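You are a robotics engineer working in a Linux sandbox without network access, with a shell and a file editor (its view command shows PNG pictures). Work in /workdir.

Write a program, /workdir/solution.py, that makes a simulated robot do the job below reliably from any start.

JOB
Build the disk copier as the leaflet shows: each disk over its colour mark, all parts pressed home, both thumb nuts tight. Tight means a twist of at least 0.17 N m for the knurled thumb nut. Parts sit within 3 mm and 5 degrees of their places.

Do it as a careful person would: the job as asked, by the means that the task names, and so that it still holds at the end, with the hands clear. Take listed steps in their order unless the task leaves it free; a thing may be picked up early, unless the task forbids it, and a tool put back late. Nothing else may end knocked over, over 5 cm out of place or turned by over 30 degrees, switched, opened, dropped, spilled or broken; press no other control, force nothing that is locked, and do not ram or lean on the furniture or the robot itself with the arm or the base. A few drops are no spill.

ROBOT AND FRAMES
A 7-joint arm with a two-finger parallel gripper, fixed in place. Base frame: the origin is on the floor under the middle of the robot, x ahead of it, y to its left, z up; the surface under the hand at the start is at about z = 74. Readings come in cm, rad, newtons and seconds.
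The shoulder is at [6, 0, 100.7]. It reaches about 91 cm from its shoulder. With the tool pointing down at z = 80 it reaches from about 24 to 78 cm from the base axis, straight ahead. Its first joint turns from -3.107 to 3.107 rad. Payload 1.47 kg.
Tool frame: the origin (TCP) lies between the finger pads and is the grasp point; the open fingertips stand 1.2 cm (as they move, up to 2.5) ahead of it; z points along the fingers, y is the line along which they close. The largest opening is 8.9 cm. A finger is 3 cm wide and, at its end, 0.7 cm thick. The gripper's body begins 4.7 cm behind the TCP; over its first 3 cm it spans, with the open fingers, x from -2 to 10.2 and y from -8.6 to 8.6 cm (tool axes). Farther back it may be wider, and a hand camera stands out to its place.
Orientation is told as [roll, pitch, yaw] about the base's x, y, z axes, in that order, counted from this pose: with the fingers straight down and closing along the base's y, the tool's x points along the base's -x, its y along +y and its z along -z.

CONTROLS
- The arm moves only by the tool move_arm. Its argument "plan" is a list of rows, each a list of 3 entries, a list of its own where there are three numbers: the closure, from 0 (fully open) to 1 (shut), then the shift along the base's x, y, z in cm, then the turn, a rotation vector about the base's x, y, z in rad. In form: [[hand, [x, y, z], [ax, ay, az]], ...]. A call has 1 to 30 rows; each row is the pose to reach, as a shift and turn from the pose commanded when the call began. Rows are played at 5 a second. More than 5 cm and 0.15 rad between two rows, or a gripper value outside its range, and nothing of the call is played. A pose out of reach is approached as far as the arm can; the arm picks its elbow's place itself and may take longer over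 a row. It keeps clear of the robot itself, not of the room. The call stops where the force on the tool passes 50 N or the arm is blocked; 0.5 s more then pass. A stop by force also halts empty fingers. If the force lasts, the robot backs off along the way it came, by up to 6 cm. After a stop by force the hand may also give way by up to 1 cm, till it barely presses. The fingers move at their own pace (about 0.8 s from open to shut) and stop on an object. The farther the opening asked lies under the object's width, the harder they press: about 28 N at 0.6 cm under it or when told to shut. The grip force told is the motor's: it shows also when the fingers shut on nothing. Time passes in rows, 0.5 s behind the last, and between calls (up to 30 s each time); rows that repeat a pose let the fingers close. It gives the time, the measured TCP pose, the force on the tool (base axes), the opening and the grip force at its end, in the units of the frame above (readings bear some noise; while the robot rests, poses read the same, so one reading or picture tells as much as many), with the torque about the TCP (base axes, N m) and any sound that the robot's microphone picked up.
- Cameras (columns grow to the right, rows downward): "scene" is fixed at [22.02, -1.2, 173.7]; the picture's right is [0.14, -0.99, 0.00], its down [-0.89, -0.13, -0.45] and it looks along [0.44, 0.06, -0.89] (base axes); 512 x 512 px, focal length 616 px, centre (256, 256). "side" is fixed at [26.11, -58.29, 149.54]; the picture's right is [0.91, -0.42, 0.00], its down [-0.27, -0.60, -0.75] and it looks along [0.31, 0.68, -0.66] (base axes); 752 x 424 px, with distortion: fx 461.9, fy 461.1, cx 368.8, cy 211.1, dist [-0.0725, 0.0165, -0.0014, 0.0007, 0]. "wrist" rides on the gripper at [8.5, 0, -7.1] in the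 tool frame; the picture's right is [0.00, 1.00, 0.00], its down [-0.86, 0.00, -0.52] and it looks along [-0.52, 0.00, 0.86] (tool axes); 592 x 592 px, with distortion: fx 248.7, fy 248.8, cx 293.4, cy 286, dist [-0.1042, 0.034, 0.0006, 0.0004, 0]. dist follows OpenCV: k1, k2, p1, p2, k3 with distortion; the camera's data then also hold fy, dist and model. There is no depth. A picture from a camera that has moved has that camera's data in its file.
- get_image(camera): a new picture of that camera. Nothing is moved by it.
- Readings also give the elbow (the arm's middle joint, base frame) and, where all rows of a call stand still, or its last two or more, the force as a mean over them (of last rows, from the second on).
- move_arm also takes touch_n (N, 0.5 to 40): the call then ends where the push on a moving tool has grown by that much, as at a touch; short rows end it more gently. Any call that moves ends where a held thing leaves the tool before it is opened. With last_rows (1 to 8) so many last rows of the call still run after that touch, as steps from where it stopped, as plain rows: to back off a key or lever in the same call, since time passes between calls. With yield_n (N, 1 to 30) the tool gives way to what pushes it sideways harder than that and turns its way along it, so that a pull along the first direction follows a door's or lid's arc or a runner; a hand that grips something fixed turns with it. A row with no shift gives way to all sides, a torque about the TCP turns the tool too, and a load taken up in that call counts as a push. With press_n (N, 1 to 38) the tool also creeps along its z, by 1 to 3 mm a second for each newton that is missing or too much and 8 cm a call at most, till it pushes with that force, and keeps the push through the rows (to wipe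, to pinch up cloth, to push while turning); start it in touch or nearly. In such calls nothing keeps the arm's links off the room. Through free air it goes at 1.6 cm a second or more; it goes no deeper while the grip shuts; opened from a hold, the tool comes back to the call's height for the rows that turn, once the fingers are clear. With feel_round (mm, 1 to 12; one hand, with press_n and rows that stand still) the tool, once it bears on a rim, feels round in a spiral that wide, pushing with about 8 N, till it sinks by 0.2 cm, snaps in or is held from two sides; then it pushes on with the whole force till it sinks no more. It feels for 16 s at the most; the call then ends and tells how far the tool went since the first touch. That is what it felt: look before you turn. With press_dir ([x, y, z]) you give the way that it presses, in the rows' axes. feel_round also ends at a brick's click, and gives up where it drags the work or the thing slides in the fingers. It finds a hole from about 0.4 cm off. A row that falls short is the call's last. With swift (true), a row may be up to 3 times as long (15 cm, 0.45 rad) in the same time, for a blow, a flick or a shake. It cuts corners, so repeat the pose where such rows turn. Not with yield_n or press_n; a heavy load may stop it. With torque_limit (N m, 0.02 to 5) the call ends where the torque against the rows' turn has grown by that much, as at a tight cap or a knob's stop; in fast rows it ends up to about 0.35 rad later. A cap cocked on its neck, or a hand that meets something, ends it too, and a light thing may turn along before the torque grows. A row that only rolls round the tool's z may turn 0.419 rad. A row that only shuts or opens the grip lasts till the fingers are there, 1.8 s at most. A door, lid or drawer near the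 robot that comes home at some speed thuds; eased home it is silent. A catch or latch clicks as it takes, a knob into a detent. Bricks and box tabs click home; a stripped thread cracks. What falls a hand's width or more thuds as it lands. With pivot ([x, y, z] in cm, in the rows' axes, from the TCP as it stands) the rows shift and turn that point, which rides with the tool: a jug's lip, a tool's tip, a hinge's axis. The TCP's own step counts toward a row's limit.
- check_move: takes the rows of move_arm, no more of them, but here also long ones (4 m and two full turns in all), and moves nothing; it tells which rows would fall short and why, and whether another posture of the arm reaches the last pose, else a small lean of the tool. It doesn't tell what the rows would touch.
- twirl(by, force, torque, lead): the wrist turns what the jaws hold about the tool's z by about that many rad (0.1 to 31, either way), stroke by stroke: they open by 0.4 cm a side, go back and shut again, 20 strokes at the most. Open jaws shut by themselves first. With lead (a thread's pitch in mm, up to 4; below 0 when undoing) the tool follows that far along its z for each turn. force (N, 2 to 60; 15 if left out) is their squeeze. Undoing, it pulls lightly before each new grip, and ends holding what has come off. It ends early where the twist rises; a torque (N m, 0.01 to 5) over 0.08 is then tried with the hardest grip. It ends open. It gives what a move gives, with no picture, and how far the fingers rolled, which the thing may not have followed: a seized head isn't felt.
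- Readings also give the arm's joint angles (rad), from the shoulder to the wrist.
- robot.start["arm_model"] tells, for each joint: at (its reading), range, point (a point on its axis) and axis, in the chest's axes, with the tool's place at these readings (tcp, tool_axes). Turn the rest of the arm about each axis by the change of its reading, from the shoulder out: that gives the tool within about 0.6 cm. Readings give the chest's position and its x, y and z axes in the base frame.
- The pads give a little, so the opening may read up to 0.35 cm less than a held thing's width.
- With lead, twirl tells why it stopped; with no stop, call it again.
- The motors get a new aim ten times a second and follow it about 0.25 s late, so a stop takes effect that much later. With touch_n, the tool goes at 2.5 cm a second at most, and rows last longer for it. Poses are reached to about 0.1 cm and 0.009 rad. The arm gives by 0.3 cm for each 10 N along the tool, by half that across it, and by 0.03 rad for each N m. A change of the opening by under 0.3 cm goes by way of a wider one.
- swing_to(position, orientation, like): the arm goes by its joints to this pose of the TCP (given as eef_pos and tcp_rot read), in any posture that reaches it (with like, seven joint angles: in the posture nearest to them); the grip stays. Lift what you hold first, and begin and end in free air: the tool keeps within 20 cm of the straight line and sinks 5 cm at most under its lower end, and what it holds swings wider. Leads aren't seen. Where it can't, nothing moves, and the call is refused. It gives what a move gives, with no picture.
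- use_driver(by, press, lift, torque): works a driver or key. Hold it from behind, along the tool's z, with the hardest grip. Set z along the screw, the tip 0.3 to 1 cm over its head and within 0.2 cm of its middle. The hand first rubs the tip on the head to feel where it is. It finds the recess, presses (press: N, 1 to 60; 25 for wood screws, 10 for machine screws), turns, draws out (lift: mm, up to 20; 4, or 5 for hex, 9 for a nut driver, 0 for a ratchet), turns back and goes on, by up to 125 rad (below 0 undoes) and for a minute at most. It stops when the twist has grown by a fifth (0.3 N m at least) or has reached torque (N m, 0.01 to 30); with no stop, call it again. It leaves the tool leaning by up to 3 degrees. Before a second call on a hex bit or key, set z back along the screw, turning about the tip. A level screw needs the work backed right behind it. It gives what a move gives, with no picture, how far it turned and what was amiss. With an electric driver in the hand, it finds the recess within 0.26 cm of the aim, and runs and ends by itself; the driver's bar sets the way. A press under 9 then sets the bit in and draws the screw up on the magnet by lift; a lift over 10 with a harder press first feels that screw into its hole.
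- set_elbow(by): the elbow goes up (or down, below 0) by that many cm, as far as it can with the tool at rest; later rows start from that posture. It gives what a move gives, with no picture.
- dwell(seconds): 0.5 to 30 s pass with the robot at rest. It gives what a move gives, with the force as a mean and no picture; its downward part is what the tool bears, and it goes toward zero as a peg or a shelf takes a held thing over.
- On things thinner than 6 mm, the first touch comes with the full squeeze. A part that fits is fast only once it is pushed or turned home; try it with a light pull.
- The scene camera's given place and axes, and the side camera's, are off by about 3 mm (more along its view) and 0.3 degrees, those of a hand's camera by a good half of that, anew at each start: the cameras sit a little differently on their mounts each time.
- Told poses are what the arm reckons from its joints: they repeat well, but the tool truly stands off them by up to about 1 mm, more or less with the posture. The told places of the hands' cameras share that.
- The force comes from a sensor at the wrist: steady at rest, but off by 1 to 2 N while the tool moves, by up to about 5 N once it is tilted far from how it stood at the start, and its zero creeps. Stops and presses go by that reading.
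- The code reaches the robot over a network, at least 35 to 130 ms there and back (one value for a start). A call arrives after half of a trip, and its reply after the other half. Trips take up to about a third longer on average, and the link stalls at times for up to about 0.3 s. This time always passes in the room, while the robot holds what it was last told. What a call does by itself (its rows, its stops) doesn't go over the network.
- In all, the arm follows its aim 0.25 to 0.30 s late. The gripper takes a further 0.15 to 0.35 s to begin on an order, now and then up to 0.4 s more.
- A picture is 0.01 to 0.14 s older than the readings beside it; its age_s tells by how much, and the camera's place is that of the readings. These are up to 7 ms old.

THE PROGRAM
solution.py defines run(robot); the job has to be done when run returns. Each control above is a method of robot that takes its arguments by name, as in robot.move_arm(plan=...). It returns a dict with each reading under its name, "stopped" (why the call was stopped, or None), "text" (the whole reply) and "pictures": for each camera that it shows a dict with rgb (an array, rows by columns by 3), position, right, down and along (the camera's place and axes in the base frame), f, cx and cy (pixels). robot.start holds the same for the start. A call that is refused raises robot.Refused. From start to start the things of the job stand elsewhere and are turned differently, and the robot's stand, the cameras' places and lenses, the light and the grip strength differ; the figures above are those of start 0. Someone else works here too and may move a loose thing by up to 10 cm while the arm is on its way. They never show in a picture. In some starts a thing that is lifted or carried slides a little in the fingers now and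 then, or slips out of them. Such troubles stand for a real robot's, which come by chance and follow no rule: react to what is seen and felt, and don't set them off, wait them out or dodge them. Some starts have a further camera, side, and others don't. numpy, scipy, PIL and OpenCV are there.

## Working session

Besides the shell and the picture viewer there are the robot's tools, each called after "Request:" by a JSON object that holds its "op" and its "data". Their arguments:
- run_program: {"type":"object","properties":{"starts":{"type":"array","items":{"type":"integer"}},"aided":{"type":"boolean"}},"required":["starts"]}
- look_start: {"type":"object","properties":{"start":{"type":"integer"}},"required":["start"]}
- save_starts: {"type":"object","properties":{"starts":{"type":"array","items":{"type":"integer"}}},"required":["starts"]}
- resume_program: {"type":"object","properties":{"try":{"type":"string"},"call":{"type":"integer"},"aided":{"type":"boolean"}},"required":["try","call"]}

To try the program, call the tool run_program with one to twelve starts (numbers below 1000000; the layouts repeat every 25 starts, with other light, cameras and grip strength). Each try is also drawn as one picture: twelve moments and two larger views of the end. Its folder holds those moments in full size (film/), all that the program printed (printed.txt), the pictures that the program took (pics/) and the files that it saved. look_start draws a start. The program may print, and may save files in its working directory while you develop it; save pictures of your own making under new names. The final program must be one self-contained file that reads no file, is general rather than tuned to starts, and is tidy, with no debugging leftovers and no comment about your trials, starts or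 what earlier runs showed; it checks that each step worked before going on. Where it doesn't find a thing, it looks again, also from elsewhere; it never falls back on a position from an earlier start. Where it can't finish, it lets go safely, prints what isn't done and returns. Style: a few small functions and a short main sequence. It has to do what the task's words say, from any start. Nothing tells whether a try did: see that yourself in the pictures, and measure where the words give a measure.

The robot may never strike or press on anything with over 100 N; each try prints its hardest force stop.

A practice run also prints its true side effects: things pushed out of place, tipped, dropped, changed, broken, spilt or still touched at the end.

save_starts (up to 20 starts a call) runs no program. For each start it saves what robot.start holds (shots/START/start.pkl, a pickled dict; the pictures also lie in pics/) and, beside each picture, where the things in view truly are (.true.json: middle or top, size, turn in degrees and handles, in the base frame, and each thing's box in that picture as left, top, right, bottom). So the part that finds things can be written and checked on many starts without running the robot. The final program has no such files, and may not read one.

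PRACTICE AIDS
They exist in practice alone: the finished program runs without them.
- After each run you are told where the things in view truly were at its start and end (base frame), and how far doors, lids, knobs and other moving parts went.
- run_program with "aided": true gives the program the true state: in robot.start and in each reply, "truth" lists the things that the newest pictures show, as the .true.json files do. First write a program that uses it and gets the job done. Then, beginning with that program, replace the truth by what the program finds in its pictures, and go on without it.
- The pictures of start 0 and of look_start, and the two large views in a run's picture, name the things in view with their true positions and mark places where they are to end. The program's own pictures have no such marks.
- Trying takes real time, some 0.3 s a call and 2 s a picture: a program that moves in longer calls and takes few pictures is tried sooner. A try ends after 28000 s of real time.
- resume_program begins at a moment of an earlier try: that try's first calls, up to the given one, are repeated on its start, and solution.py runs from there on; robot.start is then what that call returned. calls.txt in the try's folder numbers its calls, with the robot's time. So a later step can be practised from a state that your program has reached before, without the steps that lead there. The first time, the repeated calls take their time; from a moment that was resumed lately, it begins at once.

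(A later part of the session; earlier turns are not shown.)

```bash
cd /workdir && cat src/55_scout.py
```

```text
# ---------------------------------------------------------------- looking round

HIGH = 31      # a height of the tool over the table at which it clears all that stands there


def viewpoint(target, distance, yaw, lean=0.0):
    """The tool's pose from which the hand's camera has a point in the middle of its picture."""
    return shift(target) @ turn(yaw * Z) @ DOWN @ turn(lean * Y) @ shift(-apply(LENS, distance * Z))


def solve_mount(views, fits, base):
    """The camera's offset and the one pose of the base that agree best with its poses in the views."""
    points = np.array(list(itertools.product((-11, -4, 4, 11), (-4.5, 4.5), (0, 3))) + [(-12, 0, 13), (12, 0, 13)])
    seen = [view.project(apply(pose, points)) for view, pose in zip(views, fits)]

    def poses(x):
        return shift(x[:3]) @ turn(x[3:6]), base @ flat(x[6], x[7], 0, x[8])

    def errors(x):
        mount, pose = poses(x)
        misses = [view.correct(mount).project(apply(pose, points)) - pixels for view, pixels in zip(views, seen)]
        return np.r_[np.ravel(misses), x[:3] / (0.2, 0.2, 0.5), x[3:6] / 0.004]

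    return poses(optimize.least_squares(errors, np.zeros(9), loss="soft_l1", f_scale=0.5).x)


class Scout:
    """Moves the arm through free air and finds things."""

    def __init__(self, robot):
        self.arm, self.bench, self.white = Arm(robot), Bench(), None
        self.linkage = self.arm.linkage
        self.shoulder = self.linkage.points[0]
        self.held, self.grasp = None, None      # the part in the hand, and its pose in the tool frame
        scene = View(robot.start["pictures"]["scene"])
        self.centre = scene.eye + scene.pose[:3, 2] * (TABLE - scene.eye[2]) / scene.pose[2, 2]

    def carried(self):
        hand = hand_solid(self.arm.opening)
        return union([hand, SHAPES[self.held].solid.at(self.grasp)]) if self.held else hand

    def travel(self, pose):
        must(self.arm.follow(plan_way(self.linkage, self.arm.aim, pose, self.carried(), self.bench.solids(self.held))))
        self.arm.settle()

    def overhead(self, pose):
        """The tool's pose raised till all that it carries is higher than the posts."""
        lowest = span(self.carried().at(pose))[0]
        return raised(self.linkage, pose, pose[2, 3] + TABLE + STUD_TOP + 1.5 - lowest)

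    def look_round(self, target, distance, sides, *without):
        """Views of a point from some sides, told from the way out from the robot, as far as the arm gets there."""
        views, hand, obstacles = [], self.carried(), self.bench.solids(self.held)
        ways = sorted(itertools.product((1, 1.25, 1.5), (0, -0.3, 0.3), (0, 0.25, 0.5, -0.25, -0.45)),
                      key=lambda way: 2 * way[0] + 0.5 * abs(way[1]) + abs(way[2]))
        for side in heading(target - self.shoulder) + np.array(sides):
            poses = np.array([viewpoint(target, k * distance, side + yaw, lean) for k, yaw, lean in ways])
            eyes = (poses @ LENS)[:, :3, 3]
            clear = ray_hits(eyes, target - eyes, self.bench.solids(self.held, *without)) > 0.93
            joints, margins = self.linkage.solve(poses)
            room = np.minimum(gap(poses[:, None] @ hand.poses, hand.halves, obstacles, 3),
                              gap(self.linkage.link_poses(joints), self.linkage.links.halves, obstacles, 3))
            for pose in poses[clear & (margins > 0.1) & (room > 2.9)][:1]:
                self.travel(pose)
                views.append(self.arm.look())
        return views

    def sweep(self, radius):
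        """Views from an arc high over the place that the scene camera looks at."""
        views = []
        for angle in heading(self.centre - self.shoulder) + 0.3 * np.arange(-3, 4):
            self.travel(flat(*self.shoulder[:2], TABLE + HIGH, angle) @ flat(radius, 0, 0, PI / 2) @ DOWN)
            views.append(self.arm.look())
        self.white = white_of(views)
        return views

    def sights(self, colour, views, *without):
        """The views with their layers for a colour; what is known and is no mere floor is left out of them."""
        covers = [SHAPES[name].solid.at(pose) for name, pose in self.bench.poses.items()
                  if name not in ("rack", "tray", "top bar", "bar rests", *without)]
        return [(view, colour_layers(view, colour, self.white, covers)) for view in views]

    def colour_order(self, views, places, *without):
        """For each of the disks' colours the place that has it, and how clearly they show."""
        table = np.array([colour_at(places, self.sights(colour, views, *without)).mean(1) for colour in DISK_COLOURS])
        order = optimize.linear_sum_assignment(-table)[1]
        return order, table[range(6), order].mean()

    def refit(self, name, views, doubt, searches=(1.0, 0.3)):
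        if self.held:
            self.bench.poses[self.held] = self.arm.pose @ self.grasp
        return fit(SHAPES[name], self.bench.poses[name], views, self.bench.solids(name), doubt, searches=searches)

    def shown_at(self, name, pose, views, least):
        """The pose, near the given one, at which the views show a part's edges and some of its colour; None if they do not."""
        shape, others = SHAPES[name], self.bench.solids(name)
        match = fit(shape, pose, views, others, loose(0.15, 0.02, 0.4, 0.02))
        points = apply(match.pose, probes(shape)[2])
        tints = np.concatenate([sample(layers, view.project(points))[view.shows(points, others), 0]
                                for view, layers in self.sights(shape.colour, views, *self.bench.poses)])
        return match.pose if match.share > least and tints.sum() > 0.05 * len(tints) else None

    def confirm(self, name, views, doubt):
        """Corrects a thing's pose from the views; it is trouble if they do not show it there."""
        match = self.refit(name, views, doubt)
        if match.share < 0.35:
            raise Trouble(f"the {name} is not where it was")
        self.bench.correct(name, match.pose)

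    def sight(self, name, views, slack):
        """Corrects a part's pose from the views, by way of the rack or tray if it stands in one."""
        holder = self.bench.holders.get(name)
        if holder in ("rack", "tray"):
            self.confirm(holder, views, loose(slack, 0.05 * slack, 0.001))
            self.confirm(name, views, loose(0.05, 0.002, 0.01, 0.005))
        else:
            self.confirm(name, views, loose(slack, 0.15 * slack))

    def find_standing(self, name, views, centre, reach, floor=TABLE, part=None):
        """The two ways round in which a large flat thing, or a part of it, may stand where its colour shows."""
        shape = SHAPES[name] if part is None else SHAPES[name]._replace(solid=part)
        points = lattice(centre, reach, [floor - centre[2, 3] + 2 * shape.solid.halves[0, 2]], 1.0)
        pose, merit = search(shape, self.sights(shape.colour, views), points, self.bench.solids(name), shift(floor * Z))
        if merit < 0.35:
            raise Trouble(f"the {name} was not found")
        middle = shape.solid.poses[0]
        return [pose @ middle @ half @ inverse(middle) for half in HALF_TURNS]

    def find_holders(self, views):
        """Finds the tray and the rack, and what stands in their slots."""
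        bench, dots = self.bench, np.outer(np.linspace(-0.5, 0.5, 5), Y)
        stick = apply(SLOTS["boot stick"][1], top_of(SHAPES["boot stick"]) + dots)[None]
        tabs = np.array([apply(slot, top_of(SHAPES["red disk"]) + dots) for slot in DISK_SLOTS])
        purple = self.sights("purple", views)
        bench.put("tray", max(self.find_standing("tray", views, shift(self.centre), 55),
                              key=lambda pose: colour_at(apply(pose, stick), purple).mean()))
        bench.put("rack", max(self.find_standing("rack", views, shift(self.centre), 55, part=RACK_FRONT),
                              key=lambda pose: self.colour_order(views, apply(pose, tabs))[1]))
        for name in ("tray", "rack"):
            self.confirm(name, views, loose(0.6, 0.04, 0.001))
        order, clearness = self.colour_order(views, apply(bench.poses["rack"], tabs))
        if clearness < 0.35:
            raise Trouble("the disks were not found")
        disks = {f"{colour} disk": ("rack", DISK_SLOTS[k]) for colour, k in zip(DISK_COLOURS, order)}
        bench.slots.update({**SLOTS, **disks})
        for name in bench.slots:
            bench.put(name, *bench.home(name))

    def find_base(self, views):
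        fits = [fit(SHAPES["base"], pose, views, self.bench.solids("base"), loose(0.6, 0.04, 0.001))
                for pose in self.find_standing("base", views, self.bench.middle(), 30)]
        best = max(fits, key=lambda match: match.share + self.colour_order(views, apply(match.pose, MARKS))[1])
        self.bench.put("base", best.pose)

    def find_bar(self, views):
        bench = self.bench
        bench.put("top bar", self.find_standing("top bar", views, bench.middle(), 30, TABLE + RESTS)[0])
        self.confirm("top bar", views, loose(0.6, 0.04))
        bench.put("bar rests", bench.poses["top bar"])
        bench.slots["top bar"] = ("bar rests", np.eye(4))

    def find_others(self, names, views):
        """Finds things that are no part of the job, where they are there, so as to keep clear of them."""
        middle = self.bench.middle()
        for name in names:
            shape = SHAPES[name]
            if name in LEAFLETS:
                points, yaws = lattice(middle, 75, [13], 1.5), heading(middle[:3, 0]) + np.array([-0.3, 0.3])
            else:
                points, yaws = lattice(middle @ shift(50, 0, 0), 22, [1.5], 0.7), (-PI, PI)
            pose, merit = search(shape, self.sights(shape.colour, views), points, self.bench.solids(), shift(TABLE * Z), yaws)
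            if merit > (0.35 if name in LEAFLETS else 0.25):
                self.bench.put(name, pose)

    def calibrate(self):
        """Finds how the hand's camera sits on its mount, from views of the base all round."""
        base = self.bench.poses["base"]
        views = self.look_round(apply(base, 3 * Z), 28, (0.6, 1.8, 3.1, 4.3, 5.5), "base")
        fits = [self.refit("base", [view], loose(0.5, 0.03, 0.3, 0.01)) for view in views]
        clear = [(view, match.pose) for view, match in zip(views, fits) if match.share > 0.4]
        if len(clear) < 3:
            raise Trouble("the base does not show clearly")
        self.arm.mount, self.bench.poses["base"] = solve_mount(*zip(*clear), base)
        return views

    def guess(self, name, views, barred):
        """The point at which a loose part most likely lies; the bar, on which a dark part hardly shows, gets a search of its own."""
        shape, bar, others = SHAPES[name], self.bench.poses["bar rests"], union([self.bench.solids(), *barred])
        sights = self.sights(shape.colour, views)
        found = [search(shape, sights, lattice(self.bench.middle() @ shift(12, -4, 0), (43, 32), (0.7, 1.7, 2.7), 0.7), others)]
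        if name == "power module":
            found.append(search(shape, sights, lattice(bar, (13, 2.4), [1.5], 0.3), others, shift(0, 0, bar[2, 3] + 0.6)))
        return apply(max(found, key=lambda entry: entry[1])[0], middle_of(shape))

    def identify(self, names, spot, views):
        """Which of some parts of one colour lies at a spot, and how; None if none of them does."""
        sights, solids = self.sights(SHAPES[names[0]].colour, views), self.bench.solids()
        starts = lattice(shift(spot + 0.6 * Z), 0.7, [0], 0.7).reshape(-1, 3)
        floors = np.unique((starts[:, 2] - ray_hits(starts, -Z, solids)).round(1))
        found = {name: locate(SHAPES[name], spot, sights, solids, floors) for name in names}
        name = max(found, key=lambda name: found[name][0])
        merit, pose = found[name]
        if merit > 1.25 or name not in LOOSE and self.shown_at(name, pose, views, 0.62) is not None:
            return name, pose
        return None

    def find_loose(self, names, views):
        """Finds parts that lie about, by their colours in the views, and makes sure of each from close by."""
        missing, barred = list(names), [cylinder(24, (TABLE - 5, TABLE + HIGH))]
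        while missing and len(barred) < 7:
            shape = SHAPES[missing[0]]
            spot = self.guess(missing[0], views, barred)
            close = self.look_round(spot, 17 + shape.solid.halves.max(), (0.8, 2.4, 3.9, 5.5))
            alike = [name for name in missing if SHAPES[name].colour == shape.colour and name != NUTS[NUTS[0] in missing]]
            found = self.identify(alike, spot, close) if close else None
            if found:
                self.bench.put(*found)
                missing.remove(found[0])
            else:
                barred.append(box(1.5, 1.5, 5).at(shift(spot)))
                views = close + self.overview()
        if missing:
            raise Trouble(f"the {missing[0]} was not found")

    def overview(self):
        """Views of the whole bench from above."""
        places = apply(self.bench.middle(), [(-4, -12, 0), (-4, 10, 0), (16, 10, 0), (36, 12, 0), (36, -12, 0), (16, -14, 0)])
        return [view for k, place in enumerate(places) for view in self.look_round(place + 3 * Z, 32, [(0.7, -0.7)[k % 2]])]

    def find_parts(self, views):
        """Finds anew the loose parts that are not yet fitted; the fan may stand in a slot of the tray."""
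        bench, slot = self.bench, self.bench.poses["tray"] @ FAN_SLOT
        names = [name for name in LOOSE if not bench.fitted(name)]
        bench.forget(*names)
        if "fan" in names and colour_at(lattice(slot, (0, 2), (3, 4, 5), 1), self.sights("black", views)).mean() > 0.55:
            bench.put("fan", slot, "tray")
        self.find_loose([name for name in names if name not in bench.poses], views)

    def read_marks(self, views):
        order, clearness = self.colour_order(views, apply(self.bench.poses["base"], MARKS), "base")
        if clearness < 0.3:
            raise Trouble("the colour marks do not show")
        for colour, k in zip(DISK_COLOURS, order):
            self.bench.seats[f"{colour} disk"] = SEATS[f"{colour} disk"]._replace(x=DISK_X[k])

    def survey(self, radius):
        """Finds all the things of the job."""
        self.arm.open(WIDEST)
        self.travel(raised(self.linkage, self.arm.aim, TABLE + HIGH))
        self.bench = Bench()
        views = self.sweep(radius)
        for find in (self.find_holders, self.find_bar, self.find_base):
            find(views)
        self.find_others(LEAFLETS, views)
        close = self.calibrate()
        self.read_marks(close)
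        views = [view.correct(self.arm.mount) for view in views + close] + self.overview()
        for name in ("tray", "rack", "top bar"):
            self.confirm(name, views, loose(0.3, 0.02, 0.001))
        self.find_others(("battery", "cell holder"), views)
        self.find_parts(views)

    def get_bearings(self):
        """Surveys the bench, and again from elsewhere if something is not found."""
        for radius in (56, 50, 61):
            try:
                return self.survey(radius)
            except Trouble as trouble:
                print(f"Looking again: {trouble}.")
        raise Trouble("the things of the job were not all found")

    def find_moved(self, name, views):
        """Makes sure of a large thing's pose, and looks for it round about if it is not there."""
        shape, was = SHAPES[name], self.bench.poses[name]
        if self.refit(name, views, loose(0.5, 0.03, 0.001)).share < 0.35:
            inside = [other for other, holder in self.bench.holders.items() if holder == name]
            points = lattice(was, 14, [2 * shape.solid.halves[0, 2]], 1.0)
            sights, others = self.sights(shape.colour, views, name, *inside), self.bench.solids(name, *inside)
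            self.bench.correct(name, search(shape, sights, points, others, was, (-0.8, 0.8))[0])
        self.confirm(name, views, loose(0.6, 0.04, 0.001))

    def stands_at(self, name, pose, holder):
        """Looks from several sides whether a part is at a pose, or near it, and notes it there if so."""
        self.bench.put(name, pose, holder)
        views = self.look_round(apply(pose, top_of(SHAPES[name])), 22, (0.8, 2.4, 3.9, 5.5), name)
        self.bench.forget(name)
        pose = self.shown_at(name, pose, views, 0.54) if views else None
        if pose is not None:
            self.bench.put(name, pose, holder)
        return pose is not None

    def look_again(self, name):
        """Finds out where things are now, and a part that has given trouble above all."""
        bench, views = self.bench, self.overview()
        for large in ("base", "tray", "rack"):
            self.find_moved(large, views)
        places = ([] if name in LOOSE else [bench.home(name)]) + [(bench.seat(name), "base")]
        found = any(self.stands_at(name, *place) for place in places)
        self.find_parts(views)
        if not found and name not in LOOSE:
            self.find_loose([name], views)
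```

```bash
cd /workdir && cat src/60_job.py src/70_main.py
```

```text
# ---------------------------------------------------------------- handling

NUDGES = [0.075 * np.sqrt(k) * np.array([np.cos(2.4 * k), np.sin(2.4 * k)]) for k in range(22)]
Goal = namedtuple("Goal", "holder place depth")      # a pose in a holder's frame, at the bottom of a slot that deep


class Handler(Scout):
    """Takes parts, carries them and leaves them."""

    def __init__(self, robot):
        super().__init__(robot)
        self.origin, self.width = None, 0      # where the held part came from, and the opening that holds it
        self.missed = []      # tool poses in which the fingers did not get a part

    def plan(self, name, grasps, goals, drawbacks, rise):
        """The best way to carry a part; it shuns grasps that have failed."""
        for missed in self.missed:
            tool = inverse(self.bench.poses[name]) @ missed
            grasps = [(width, tools, hold + 3 * nearly(tools, tool, 1.5, 0.4)) for width, tools, hold in grasps]
        return plan_carry(self.linkage, self.bench, name, grasps, goals, drawbacks, rise)

    def pick(self, name, plan):
        """Looks at a part from above and from close by, and lifts it with the planned grasp."""
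        arm, poses = self.arm, self.bench.poses
        self.travel(self.overhead(poses[name] @ plan.tool))
        arm.open(plan.width + REACH_IN)
        far = arm.look()
        self.sight(name, [far], 0.3)
        grip = poses[name] @ plan.tool
        self.travel(shift(0, 0, span(SHAPES[name].solid.at(poses[name]))[1] + 1 - apply(grip, 2.6 * Z)[2]) @ grip)
        near = arm.look()
        if name in LOOSE:
            self.sight(name, [near], 0.15)
        self.sight(name, [far, near], 0.15)
        grip = poses[name] @ plan.tool
        if not arm.move(grip, 1.0, touch_n=6):
            arm.open(0)
        if arm.closure < 1 or abs(arm.opening - plan.width) > 0.4:
            self.missed.append(grip)
            raise Trouble(f"the fingers did not get the {name}")
        error = inverse(grip) @ arm.pose
        tool = plan.tool @ shift(error[:3, 3] * (1, 0, 1)) @ turn(rotation_between(np.eye(4), error) * Y)
        self.held, self.grasp, self.width = name, inverse(tool), arm.opening
        self.origin, self.bench.holders[name] = (poses[name], self.bench.holders[name]), None
        must(arm.rise(2.5, 0.8))

    def check_grasp(self, view):
        """Finds where the part is in the fingers, in case it has slid or swung."""
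        shape, tool = SHAPES[self.held], self.arm.pose
        side, closing, along = tool[:3, :3].T
        ways = np.array([[*0.04 * closing, 0, 0, 0], [*0.04 * side, 0, 0, 0], [0, 0, 0.04, *0.005 * along],
                         [0, 0, 0.6, 0, 0, 0], [*0.3 * side, 0, 0, 0], [0, 0, 0, *0.1 * closing]])
        still, slid, swung = (fit(shape, tool @ self.grasp, [view], self.bench.solids(self.held), ways[:count],
                                  apply(tool, 1.5 * Z)) for count in (3, 4, 6))
        if swung.share > max(1.35 * still.share, 1.35 * slid.share, 0.5):
            self.grasp = inverse(tool) @ swung.pose
        elif slid.share > 1.12 * still.share:
            self.slide((slid.pose - tool @ self.grasp)[2, 3])
        return still, slid, swung

    def slide(self, rise):
        self.grasp = inverse(self.arm.pose) @ shift(0, 0, rise) @ self.arm.pose @ self.grasp

    def tool_over(self, goal, height, nudge=(0, 0)):
        return self.bench.poses[goal.holder] @ shift(nudge, height) @ goal.place @ inverse(self.grasp)

    def height_over(self, goal):
        return (self.arm.pose @ self.grasp - self.bench.poses[goal.holder] @ goal.place)[2, 3]

    def aim_at(self, holder, doubt):
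        """Looks at the held part and at what it is to go into, unless it hides that."""
        view = self.arm.look()
        self.check_grasp(view)
        if self.held != "top bar":
            self.confirm(holder, [view], loose(doubt, 0.05 * doubt, 0.001))

    def hover(self, goal):
        """Carries the held part to just above a slot, taking aim on the way."""
        self.travel(self.overhead(self.tool_over(goal, goal.depth)))
        self.aim_at(goal.holder, 0.3)
        self.travel(self.tool_over(goal, goal.depth + 1.5))
        self.aim_at(goal.holder, 0.1)

    def touch(self, goal, nudge):
        """Lets the held part down a little way into a slot; tells whether it met something."""
        self.arm.move(self.tool_over(goal, goal.depth + 1.5, nudge), touch_n=6)
        return self.arm.move(self.tool_over(goal, goal.depth - 0.7, nudge), 0.25, touch_n=4)

    def sidle(self, goal, nudge):
        """Leads a disk in corner first, pushing a wall that leans inward out of its way; tells whether it met something."""
        arm, corner = self.arm, shift(0, 3.5, 0)
        tilted = goal._replace(place=goal.place @ corner @ turn(-0.17 * X) @ inverse(corner))
        arm.move(self.tool_over(tilted, goal.depth + 1, nudge - 0.5 * Y[:2]), 1.5, touch_n=6)
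        if arm.rise(-1.45, 0.25, touch_n=4):
            return True
        arm.move(self.tool_over(tilted, goal.depth - 0.45, nudge + 0.45 * Y[:2]), 0.1, touch_n=2.5)
        pivot = arm.aim @ self.grasp @ corner @ shift(0.4 * Z)
        upright = pivot @ turn(0.17 * X) @ inverse(pivot) @ arm.aim
        return arm.move(upright, 0.2, touch_n=4) or arm.move(self.tool_over(goal, goal.depth - 0.7, nudge), 0.1, touch_n=4)

    def goes_in(self, goal, nudge, enter, slack, force):
        """Tries once to push the held part down its slot, and takes it back up if it stays higher than the slack."""
        arm, heard = self.arm, self.arm.snaps
        if not enter(goal, nudge) and self.height_over(goal) > 1:
            arm.rise(0.7 - self.height_over(goal), 0.4, touch_n=8)
        if self.height_over(goal) < 0.9 and arm.snaps == heard:
            arm.rise(-self.height_over(goal) - (0.6 if force else 0), 0.15, touch_n=force or 5)
        if arm.snaps > heard or self.height_over(goal) < slack:
            return True
        must(arm.rise(goal.depth + 1.5 - self.height_over(goal), 1.5))
        return False

    def lower(self, goal, force):
        """Puts the held part into a slot, and pushes it on to the bottom with a force; it feels for the way in."""
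        self.hover(goal)
        if self.goes_in(goal, (0, 0), self.touch, 0.2, force):
            return
        if goal.depth > 1 and self.touch(goal, (0, 0.7 * np.sign(goal.place[1, 3] + 0.1))):
            self.slide(goal.depth - self.height_over(goal))
            must(self.arm.rise(1.5))
        enter = self.sidle if goal.depth > 5 else self.touch
        for nudge in NUDGES:
            if goal.depth < 1:
                self.aim_at(goal.holder, 0.1)
            if self.goes_in(goal, nudge, enter, np.clip(goal.depth - 0.7, 0.2, 0.9), force):
                return
        raise Trouble(f"the {self.held} does not go in")

    def release(self, pose, holder=None):
        """Leaves the held part at a pose, and lifts the fingers over it."""
        name, self.held = self.held, None
        self.arm.open(self.arm.opening + LET_GO)
        self.bench.put(name, pose, holder)
        must(self.arm.rise(span(SHAPES[name].solid.at(pose))[1] + 2 - apply(self.arm.aim, 2.6 * Z)[2], 1.5))

    def set_down(self, pose, holder=None):
        """Leaves the held part in a holder's slot, or on what lies under the pose."""
        if holder in ("rack", "tray"):
            place = inverse(self.bench.poses[holder]) @ pose
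            self.lower(Goal(holder, place, SLAB - place[2, 3]), 4)
        else:
            self.travel(shift(0, 0, 1.5) @ pose @ inverse(self.grasp))
            self.check_grasp(self.arm.look())
            self.arm.move(shift(0, 0, -0.7) @ pose @ inverse(self.grasp), 0.25, touch_n=3)
        self.release(pose, holder)

    def set_aside(self, name):
        """Leaves a part in its slot, or else on a free spot, upright if that can be done; tells whether it could."""
        sag = 0.6 if name in NUTS else 0      # a nut is so low that the fingertips may meet the table first
        for goals, holder in resting_places(self.bench, name, self.shoulder):
            drawbacks = np.zeros(len(goals)) if holder else righting_costs(self.linkage, self.bench, name, goals)
            goals, drawbacks = goals[drawbacks < np.inf], drawbacks[drawbacks < np.inf]
            plan = self.plan(name, grasps_of(name), shift(0, 0, sag) @ goals, drawbacks, 3)
            if plan.cost < np.inf:
                self.pick(name, plan)
                self.set_down(goals[plan.goal], holder)
                self.sight(name, [self.arm.look()], 0.4)
                return True
        return False

    def press(self, name):
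        """Presses on a part's top with the shut fingertips; tells how far above its seat it stays."""
        arm, seat = self.arm, self.bench.seat(name)
        tools = np.array([seat @ turn(k * PI / 4 * Z) @ DOWN @ turn(lean * axis)
                          for k in range(8) for axis in (X, Y) for lean in np.arange(-4, 5) * 0.12])
        tips = box(1.5, 0.7, (fingertip(0), fingertip(0))).corners() @ tools[:, :3, :3].swapaxes(1, 2)
        lowest = tips[..., 2:] < tips[..., 2:].min(1, keepdims=True) + 0.01
        tools[:, :3, 3] = apply(seat, top_of(SHAPES[name])) - (tips * lowest).sum(1) / lowest.sum(1)
        costs = tightness(self.linkage, tools, hand_solid(0), 3, self.bench.solids(name)) + lean_cost(tools)
        if costs.min() == np.inf:
            raise Trouble(f"the fingers cannot press the {name}")
        tool = tools[np.argmin(costs + 0.1 * np.linalg.norm(rotation_between(arm.aim, tools), axis=1))]
        self.travel(self.overhead(tool))
        arm.open(0)
        self.travel(shift(0, 0, 2.5) @ tool)
        arm.rise(-3, 0.3, touch_n=4)
        arm.rise(-2.5, 0.15, touch_n=20)
        left = arm.pose[2, 3] - tool[2, 3]
        must(arm.move(shift(0, 0, 2.5) @ tool))
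        return left

    def let_go(self):
        """Puts back what the fingers still hold, or else sets it down where it is, and lifts the hand clear."""
        arm = self.arm
        if self.held and arm.opening > self.width - 0.15:
            try:
                self.set_down(*self.origin)
            except Trouble:
                if self.held and arm.opening > self.width - 0.15:
                    arm.rise(TABLE - arm.aim[2, 3], 0.4, touch_n=4)
        if self.held:
            self.bench.forget(self.held)
        self.held = None
        arm.open(arm.opening + LET_GO)
        arm.rise(5, 1.5)
        self.travel(self.overhead(arm.aim))


# ---------------------------------------------------------------- the job

AWKWARD = 7      # a plan that costs more than this is worth a new grasp on the way
ATTEMPTS = 6


class Job(Handler):
    """Fits the parts to the base."""

    def plan_fitting(self, name):
        """The plan that takes a part straight to its seat, its place there, and how far above that it is left."""
        seat = self.bench.seats[name]
        choices = [(flat(*seat[:4]) @ alike, early) for alike in SHAPES[name].alike
                   for early in ((0, 1.3) if "disk" in name else (0,))]
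        goals = np.array([self.bench.poses["base"] @ shift(0, 0, early) @ place for place, early in choices])
        grasps = turning_grasps() if name in NUTS else grasps_of(name)
        plan = self.plan(name, grasps, goals, [1.5 * early for _, early in choices], seat.mouth - seat.z + 2)
        return plan, *choices[plan.goal or 0]

    def make_way(self, name):
        """Stands a part where it can be taken better, or else one of its neighbours; tells whether it could."""
        return any(self.set_aside(other) for other in [name] * self.bench.astray(name) + self.bench.neighbours(name, 10))

    def prepare(self, name):
        """Moves loose parts till there is a good way to take a part to its seat, and returns that way."""
        for moves in range(6):
            riders = [other for other in self.bench.neighbours(name, 0.6) if name == "top bar"
                      and span(SHAPES[other].solid.at(self.bench.poses[other]))[1] > TABLE + RESTS + 0.4]
            plan, place, early = self.plan_fitting(name)
            awkward = plan.cost == np.inf or (plan.cost > AWKWARD and self.bench.astray(name) and moves < 2)
            if not (riders or awkward) or not self.make_way([*riders, name][0]):
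                break
        if plan.cost == np.inf:
            raise Trouble(f"the fingers cannot get at the {name}")
        return plan, place, early

    def bring(self, name):
        """Takes a part to its seat and leaves it there."""
        seat = self.bench.seats[name]
        for _ in range(3):
            plan, place, early = self.prepare(name)
            self.pick(name, plan)
            if name not in NUTS:
                force = 0 if early else 12 if seat.snaps else 5
                self.lower(Goal("base", shift(0, 0, early) @ place, seat.mouth - seat.z - early), force)
            elif not self.start_thread(seat):
                self.set_down(*self.origin)
                self.bench.poses[name] = self.bench.poses[name] @ shift(1.2 * Z) @ turn(PI * X)      # it is upside down
                continue
            return self.release(self.bench.poses["base"] @ place, "base")
        raise Trouble(f"the {name} takes the thread neither way up")

    def wound_back(self, tool):
        """A pose of the tool, turned about its own axis so that the wrist has room for a stroke."""
        tools = np.array([tool @ turn(k * PI / 12 * Z) for k in range(24)])
        return tools[np.argmin(abs(self.linkage.solve(tools)[0][:, 6] + 1.3))]

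    def start_thread(self, seat):
        """Sets the held nut on its stud and turns it till it withstands a light pull; False if it just slides over the stud."""
        arm, base = self.arm, self.bench.poses["base"]
        place = inverse(base) @ self.wound_back(base @ flat(*seat[:4]) @ inverse(self.grasp)) @ self.grasp
        goal = Goal("base", flat(*seat[:3], heading(place[:3, 0])), seat.mouth - seat.z)
        self.hover(goal)
        for nudge in NUDGES:
            must(arm.move(self.tool_over(goal, goal.depth + 0.8, nudge)))
            arm.move(self.tool_over(goal, -0.1, nudge), 0.15, touch_n=4)
            if self.height_over(goal) < 0.25 and not arm.rise(1.5, 0.15, touch_n=6):
                return False
            turned = twist((arm.aim @ self.grasp)[:3, 3], np.array([0, 0, -0.1, 0, 0, -2.6])) @ arm.aim
            must(arm.move(turned))
            if arm.rise(0.8, 0.1, touch_n=3):
                must(arm.move(shift(0, 0, 0.05) @ turned))
                return True
        raise Trouble(f"the {self.held} does not take the thread")

    def tighten(self, name):
        """Runs a nut down its stud till the twist rises, and pulls it up well over the twist asked for."""
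        arm, seat = self.arm, self.bench.seat(name)
        for turns in (4, 2, 2, 2, 2):
            tool = self.wound_back(seat @ shift(0, 0, 0.2 + fingertip(2.4) + PITCH * turns) @ DOWN)
            arm.open(2.4 + REACH_IN)
            self.travel(shift(0, 0, 3) @ tool)
            must(arm.move(tool, 1.0, touch_n=6))
            tight = "twist" in (arm.twirl(2 * PI * turns, lead=10 * PITCH, torque=0.22) or "")
            if tight:
                arm.twirl(2.0, lead=10 * PITCH, torque=0.3)
            arm.open(2.4 + REACH_IN)
            must(arm.rise(3.5, 1.5))
            if tight:
                return
        raise Trouble(f"the {name} does not get tight")

    def stands_proud(self, name):
        """Looks whether a part stands higher than its seat; it is trouble if it is not there at all."""
        match = self.refit(name, [self.arm.look()], loose(0.05, 0.01, 0.4, 0.005))
        if match.share < 0.35:
            raise Trouble(f"the {name} does not show in its seat")
        return (match.pose - self.bench.seat(name))[2, 3] > 0.3

    def secure(self, name, heard):
        """Makes sure that a part in its seat is home: heard to snap, seen to be down, pressed or screwed tight."""
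        if name in NUTS:
            self.tighten(name)
            if self.stands_proud(name):
                raise Trouble(f"the {name} has not gone down")
        elif self.arm.snaps == heard and (self.bench.seats[name].snaps or self.stands_proud(name)):
            if abs(self.press(name)) > 0.25 and self.arm.snaps == heard:
                raise Trouble(f"the {name} does not go home")

    def install(self, name):
        """Fits a part; after trouble it lets go, looks where things are and tries again."""
        heard = self.arm.snaps
        for attempt in range(ATTEMPTS):
            try:
                if attempt:
                    self.let_go()
                    self.look_again(name)
                if not self.bench.fitted(name):
                    self.bring(name)
                return self.secure(name, heard)
            except Trouble as trouble:
                print(f"Trouble with the {name}: {trouble}.")
        raise Trouble(f"the {name} could not be fitted")


def run(robot):
    job, undone = Job(robot), list(SEATS)
    try:
        job.get_bearings()
        while undone:
            job.install(undone[0])
            undone.pop(0)
        print("The copier is built, and both nuts are tight.")
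    except Trouble as trouble:
        print(f"Stopped, since {trouble}. Not done: {', '.join(undone)}.")
    try:
        job.let_go()
    except Trouble as trouble:
        print(f"The hand is not clear: {trouble}.")
```

```bash
cd /workdir && cat build.sh full.py dx.py drops.py sv.py t48.py dev.py lg.sh; cat solution.py
```

```text
#!/bin/sh
cd /workdir; cat src/[0-9]*.py > copier.py
import sys; sys.path.insert(0,'/workdir')
from dx import *
def main(R,say):
    copier.Job=J; copier.ATTEMPTS=3; copier.run(R)
run=runner(main)
"""dev: logging Job"""
import sys; sys.path.insert(0,'/workdir')
from tw import *
import copier
from dv import Log
from ov import show
import pickle,traceback,time,os
from tr import truth
KEY={'power module':'black power module','heat sink':'gold heat sink','fan':'square case fan','boot stick':'purple boot stick','dust filter':'white dust filter','base':'disk copier base','top bar':'top bar'}
def key(n): return KEY.get(n) or ('copier memory module' if 'memory' in n else 'ribbed guide wall' if 'wall' in n else n+' caddy')
def start_no():
    try: return int(os.getcwd().split('start')[-1].split('_')[0])
    except Exception: return None
def layout():
    d=os.getcwd(); n=start_no(); os.chdir('/workdir')
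    try: return truth(n%25)
    finally: os.chdir(d)
class J(Job):
    def __init__(s,R):
        Job.__init__(s,R); s.R=R; s.say=R.say; s.looks=[]; s.npic=0; look=s.arm.look
        def look2():
            v=look(); s.npic+=1; v.k=s.npic; return v
        copier.print=lambda *a:(print(*a),s.say('PRINT',*a)); s.arm.look=look2; loc=copier.locate
        def locate2(shape,spot,sights,*a):
            t=time.process_time(); r=loc(shape,spot,sights,*a); n=[k for k in SHAPES if SHAPES[k] is shape][0]
            s.say('locate',n,spot.round(1),len(sights),round(r[0],2),show(r[1]),*s.true(n,r[1]),'cpu',round(time.process_time()-t,1))
            s.looks.append((n,spot,[v.k for v,_ in sights],dict(s.bench.poses),[],s.arm.mount,s.white,r)); pickle.dump(s.looks,open('looks.pkl','wb')); return r
        copier.locate=locate2
    def true(s,n,pose):
        c=apply(pose,middle_of(SHAPES[n])); l=[t for t in s.R.truth or [] if t['name']==key(n)]
        if not l: return ()
        t=min(l,key=lambda t:np.linalg.norm(t['centre']-c)); return 'T',(t['centre']-c).round(2).tolist(),'yaw',round(float(np.degrees(wrap(2*(np.radians(t['yaw'])-heading(pose[:3,0])))/2)),1),'tilt',t['tilt']
    def refit(s,n,v,d,*a,**k):
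        m=Job.refit(s,n,v,d,*a,**k); s.say('refit',n,show(inverse(s.bench.poses[n])@m.pose),round(m.share,2),m.count,*s.true(n,m.pose)); return m
    def colour_order(s,*a):
        r=Job.colour_order(s,*a); s.say('order',r[0],round(r[1],2)); return r
    def check_grasp(s,v):
        g=s.grasp; m=Job.check_grasp(s,v); s.say('inhand',show(inverse(g)@s.grasp) if g is not s.grasp else 'same',[round(x.share,2) for x in m or ()],'TAKEN' if g is not s.grasp else '',*s.true(s.held,s.arm.pose@s.grasp))
    def lower(s,g,*a,**k):
        Job.lower(s,g,*a,**k); s.say('lowered',show(inverse(s.bench.poses[g.holder]@g.place)@s.arm.pose@s.grasp))
    def plan(s,n,*a):
        t=time.process_time(); p=Job.plan(s,n,*a); s.say('PLAN',n,round(p.cost,2),p.width,None if p.tool is None else show(p.tool@DOWN),p.goal,'cpu',round(time.process_time()-t,1)); return p
    def install(s,n):
        s.say('STEP',n,'call',s.R.n); s.dump(f'state_{s.R.n}.pkl'); Job.install(s,n)
    def look_again(s,n):
        s.say('AGAIN',n,'call',s.R.n); s.dump(f'state_{s.R.n}.pkl'); Job.look_again(s,n)
    def set_aside(s,n): s.say('ASIDE',n); return Job.set_aside(s,n)
    def stands_proud(s,n): s.say('PROUD?'); return Job.stands_proud(s,n)
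    def survey(s,r):
        try: Job.survey(s,r)
        finally:
            for n,p in s.bench.poses.items():
                if n not in s.bench.slots or n=='top bar': s.say('AT',n,show(p),*s.true(n,p))
    def slide(s,r): s.say('slide',round(r,2)); Job.slide(s,r)
    def press(s,n):
        r=Job.press(s,n); s.say('pressed',r); return r
    def fresh(s,run):
        import glob; f=min(glob.glob(f'/workdir/runs/{run}/state_*.pkl'),key=lambda f:int(f.split('_')[-1][:-4])); aim=s.arm.aim; s.load(f); s.arm.aim=aim; s.arm.closure=0.0
        s.travel(raised(s.linkage,aim,TABLE+HIGH))
    def dump(s,f='state.pkl'): pickle.dump((s.bench,s.arm.mount,s.arm.aim,s.arm.closure,s.held,s.grasp,s.white),open(f,'wb'))
    def load(s,f): s.bench,s.arm.mount,s.arm.aim,s.arm.closure,s.held,s.grasp,s.white=pickle.load(open(f,'rb')); s.arm.sure=False
def runner(main):
    def run(robot):
        R=Log(robot)
        try: main(R,R.say)
        except Exception: R.say(traceback.format_exc())
        import resource; R.say('cpu',round(time.process_time()),'MB',resource.getrusage(0).ru_maxrss//1024)
    return run
import sys; sys.path.insert(0,'/workdir')
from dx import *
import warnings; warnings.simplefilter('ignore')
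class D(J):
    todrop=set()
    def pick(s,n,plan):
        J.pick(s,n,plan)
        if n in s.todrop:
            s.todrop.discard(n); a=s.arm; k=int(s.rng.integers(1,4)); c=1-(a.opening+0.5)/WIDEST
            rows=[[a.closure if i<k else c,[0,0,min(4.5*(i+1),18.0)],[0,0,0]] for i in range(7)]
            top=raised(s.linkage,a.aim,a.aim[2,3]+18)
            for r in rows: r[1][0],r[1][1]=[float(x) for x in (top-a.aim)[:2,3]*max(0,r[1][2]-9)/18]
            s.say('DROP',n,k); stopped=a.read(s.R.move_arm(plan=rows)); a.aim=a.pose; a.sure=False
            s.R.move_arm(plan=[[1.0,[0,0,0],[0,0,0]]]*3); a.open(0); a.aim=a.pose
            raise Trouble('dev drop')
    def find_parts(s,views):
        if s.now in LOOSE: J.find_parts(s,views)
    def look_again(s,n):
        s.now=n; J.look_again(s,n); s.say('FOUND',n,show(s.bench.poses[n]),s.bench.holders[n],*s.true(n,s.bench.poses[n]))
def make(A,B,attempts=3):
  def main(R,say):
    n=start_no(); j=D(R); j.rng=np.random.default_rng(n+SEED); j.fresh(f'023_start{n}'); copier.ATTEMPTS=attempts
    plain,dropped=(A if n in (327,333,335,346) else B)
    j.todrop=set(dropped)
    for name in SEATS:
        if name in plain+dropped:
            try: j.install(name); say('RESULT',name,'ok'); print(name,'ok')
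            except Trouble as t:
                say('RESULT',name,'FAILED'); print(name,'FAILED')
                try: j.let_go()
                except Trouble: pass
  return runner(main)
SEED=0
"""survey data set"""
from tw import *
from tr import truth
import dev
STARTS=[102,131,158,111,138,165,116,142,103,130,162,123]
def wview(p,opening=8.88):
    v=View(p); tool=v.told@inverse(LENS); h=hand_solid(opening)
    return View(p,Boxes(h.poses[:-2],h.halves[:-2]).at(tool))
def views(s,run='018'): return [wview(p) for p in dev.pics(f'{run}_start{s}')[1:]]
import pickle,glob
class Off(Scout):
    def __init__(s,run):
        s.d=glob.glob(f'/workdir/runs/{run}')[0]; s.looks=pickle.load(open(s.d+'/looks.pkl','rb')); s.held=None
        n,spot,ks,poses,fx,s.mount,s.white,r=s.looks[0]
        s.all=[wview(p,1.0 if k>45 else 8.88).correct(s.mount) for k,p in enumerate(dev.pics(run))]; s.views=s.all[1:min(ks)]
        s.bench=Bench(); s.at(0)
        s.T=truth(int(s.d.split('start')[1])%25)
    def at(s,i):
        n,spot,ks,poses,fx,_,_,r=s.looks[i]; s.bench.poses=dict(poses); return n,spot,[s.all[k] for k in ks],r
"""offline: edge share of located fallen parts"""
from sv import *
from ov import show
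import sys
for r in sys.argv[1:]:
    o=Off(r)
    for i,l in enumerate(o.looks):
        if l[0] in LOOSE: continue
        n,spot,views,res=o.at(i); m=fit(SHAPES[n],res[1],views,o.bench.solids(n),loose(0.15,0.02,0.4,0.02))
        print(r,n,round(res[0],2),show(res[1]),round(m.share,2),o.shown_at(n,res[1],views) is not None,flush=True)
"""dev helpers: pictures, projection, triangulation"""
import numpy as np, cv2, json, glob
from scipy.spatial.transform import Rotation as Rot
from scipy.optimize import least_squares
np.set_printoptions(precision=3,suppress=True,linewidth=160)
def loadpic(path):
    d=json.load(open(path[:-4]+'.json'))
    d={k:(np.array(v,float) if isinstance(v,list) else v) for k,v in d.items()}
    d['rgb']=cv2.imread(path)[:,:,::-1].copy(); d['path']=path
    return d
def axes(p):
    u,_,vt=np.linalg.svd(np.array([p['right'],p['down'],p['along']])); return u@vt
def KD(p): return np.array([[p['f'],0,p['cx']],[0,p.get('fy',p['f']),p['cy']],[0,0,1]]),np.array(p.get('dist',np.zeros(5)),float)
def proj(p,X):
    c=(np.asarray(X,float)-p['position'])@axes(p).T
    x,y=c[...,0]/c[...,2],c[...,1]/c[...,2]; K,(k1,k2,p1,p2,k3)=KD(p); r=x*x+y*y
    g=1+r*(k1+r*(k2+r*k3))
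    return np.stack([K[0,0]*(x*g+2*p1*x*y+p2*(r+2*x*x))+K[0,2],K[1,1]*(y*g+p1*(r+2*y*y)+2*p2*x*y)+K[1,2]],-1)
def ray(p,uv):
    K,D=KD(p)
    n=cv2.undistortPointsIter(np.asarray(uv,float).reshape(-1,1,2),K,D,None,None,(3,50,1e-9)).reshape(-1,2)
    d=np.c_[n,np.ones(len(n))]@axes(p); return d/np.linalg.norm(d,axis=1)[:,None]
def onz(p,uv,z):
    d=ray(p,uv); return p['position']+d*((z-p['position'][2])/d[:,2])[:,None]
def tri(ps,uvs):
    A=np.zeros((3,3));b=np.zeros(3)
    for p,uv in zip(ps,uvs):
        d=ray(p,uv)[0];M=np.eye(3)-np.outer(d,d);A+=M;b+=M@p['position']
    return np.linalg.solve(A,b)
def rect(p,o,ex,ey,xr,yr,s):
    """plane picture; x right, y up; s px per cm"""
    xs=np.arange(xr[0],xr[1],1/s); ys=np.arange(yr[1],yr[0],-1/s)
    X=np.asarray(o,float)+xs[None,:,None]*np.asarray(ex,float)+ys[:,None,None]*np.asarray(ey,float)
    uv=proj(p,X).astype(np.float32)
    return cv2.remap(p['rgb'],uv[...,0],uv[...,1],cv2.INTER_CUBIC)
def ticks(im,xr,yr,s,step=1):
    im=np.ascontiguousarray(im)
    for x in np.arange(np.ceil(xr[0]/step)*step,xr[1],step):
        u=int(round((x-xr[0])*s)); cv2.putText(im,f'{x:g}',(u+2,12),0,0.4,(255,0,255),1)
        for y in np.arange(np.ceil(yr[0]/step)*step,yr[1],step):
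            v=int(round((yr[1]-y)*s)); cv2.drawMarker(im,(u,v),(255,0,255),0,5,1)
    for y in np.arange(np.ceil(yr[0]/step)*step,yr[1],step):
        cv2.putText(im,f'{y:g}',(2,int(round((yr[1]-y)*s))-2),0,0.4,(255,0,255),1)
    return im
def save(name,im): cv2.imwrite('/workdir/v/'+name+'.png',np.ascontiguousarray(im[:,:,::-1]))
def grid(ims,n):
    h=max(i.shape[0] for i in ims);w=max(i.shape[1] for i in ims)
    ims=[np.pad(i,((0,h-i.shape[0]),(0,w-i.shape[1]),(0,0))) for i in ims]
    ims+=[np.zeros_like(ims[0])]*(-len(ims)%n)
    return np.vstack([np.hstack(ims[i:i+n]) for i in range(0,len(ims),n)])
def pics(run,cam='wrist'): return [loadpic(f) for f in sorted(glob.glob(f'/workdir/runs/{run}*/pics/*_{cam}.png'),key=lambda f:int(f.split('/')[-1].split('_')[0]))]
def logpics(run):
    """call number in log.txt -> picture path"""
    d=glob.glob(f'/workdir/runs/{run}*')[0]
    ns=[int(l.split()[0][1:]) for l in open(d+'/log.txt') if ' pic ' in l and l.startswith('  #')]
    fs=sorted((f for f in glob.glob(d+'/pics/*.png') if not f.split('/')[-1].startswith('000')),key=lambda f:int(f.split('/')[-1].split('_')[0]))
    return dict(zip(ns,fs))
def sheet(run,ns,n=3,crop=(120,470,120,470),k=1.7,name='a'):
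    L=logpics(run); out=[]
    for i in ns:
        im=cv2.resize(loadpic(L[i])['rgb'][crop[0]:crop[1],crop[2]:crop[3]],None,fx=k,fy=k,interpolation=cv2.INTER_CUBIC)
        cv2.putText(im,str(i),(4,18),0,.6,(255,255,0),2); out.append(im)
    save(name,grid(out,n))
#!/bin/sh
# condensed log: lg.sh run_start [from-pattern]
grep -v -e "pic wrist" -e "swing_to" -e "truth has" runs/$1*/log.txt | awk '!/move_arm \{.n.:/ || /stopped|heard/' | sed -e "s/move_arm //; s/'//g; s/press_dir: \[0, 0, -1\], //; s/; the commanded pose is now the measured one//; s/stopped in row/row/; s/the tool went since the first touch/went/; s/stops so far: [0-9]*, the hardest at [0-9]* N//; s/T   n o n e//; s/, /,/g; s/ t [0-9.]* / /" | cut -c1-330
import sys; sys.path.insert(0,'/workdir')
from drops import *
run=make((['back wall','front wall'],[c+' disk' for c in DISK_COLOURS]),([],['outer memory','inner memory','fan','boot stick','dust filter','back wall','front wall']),2)
```

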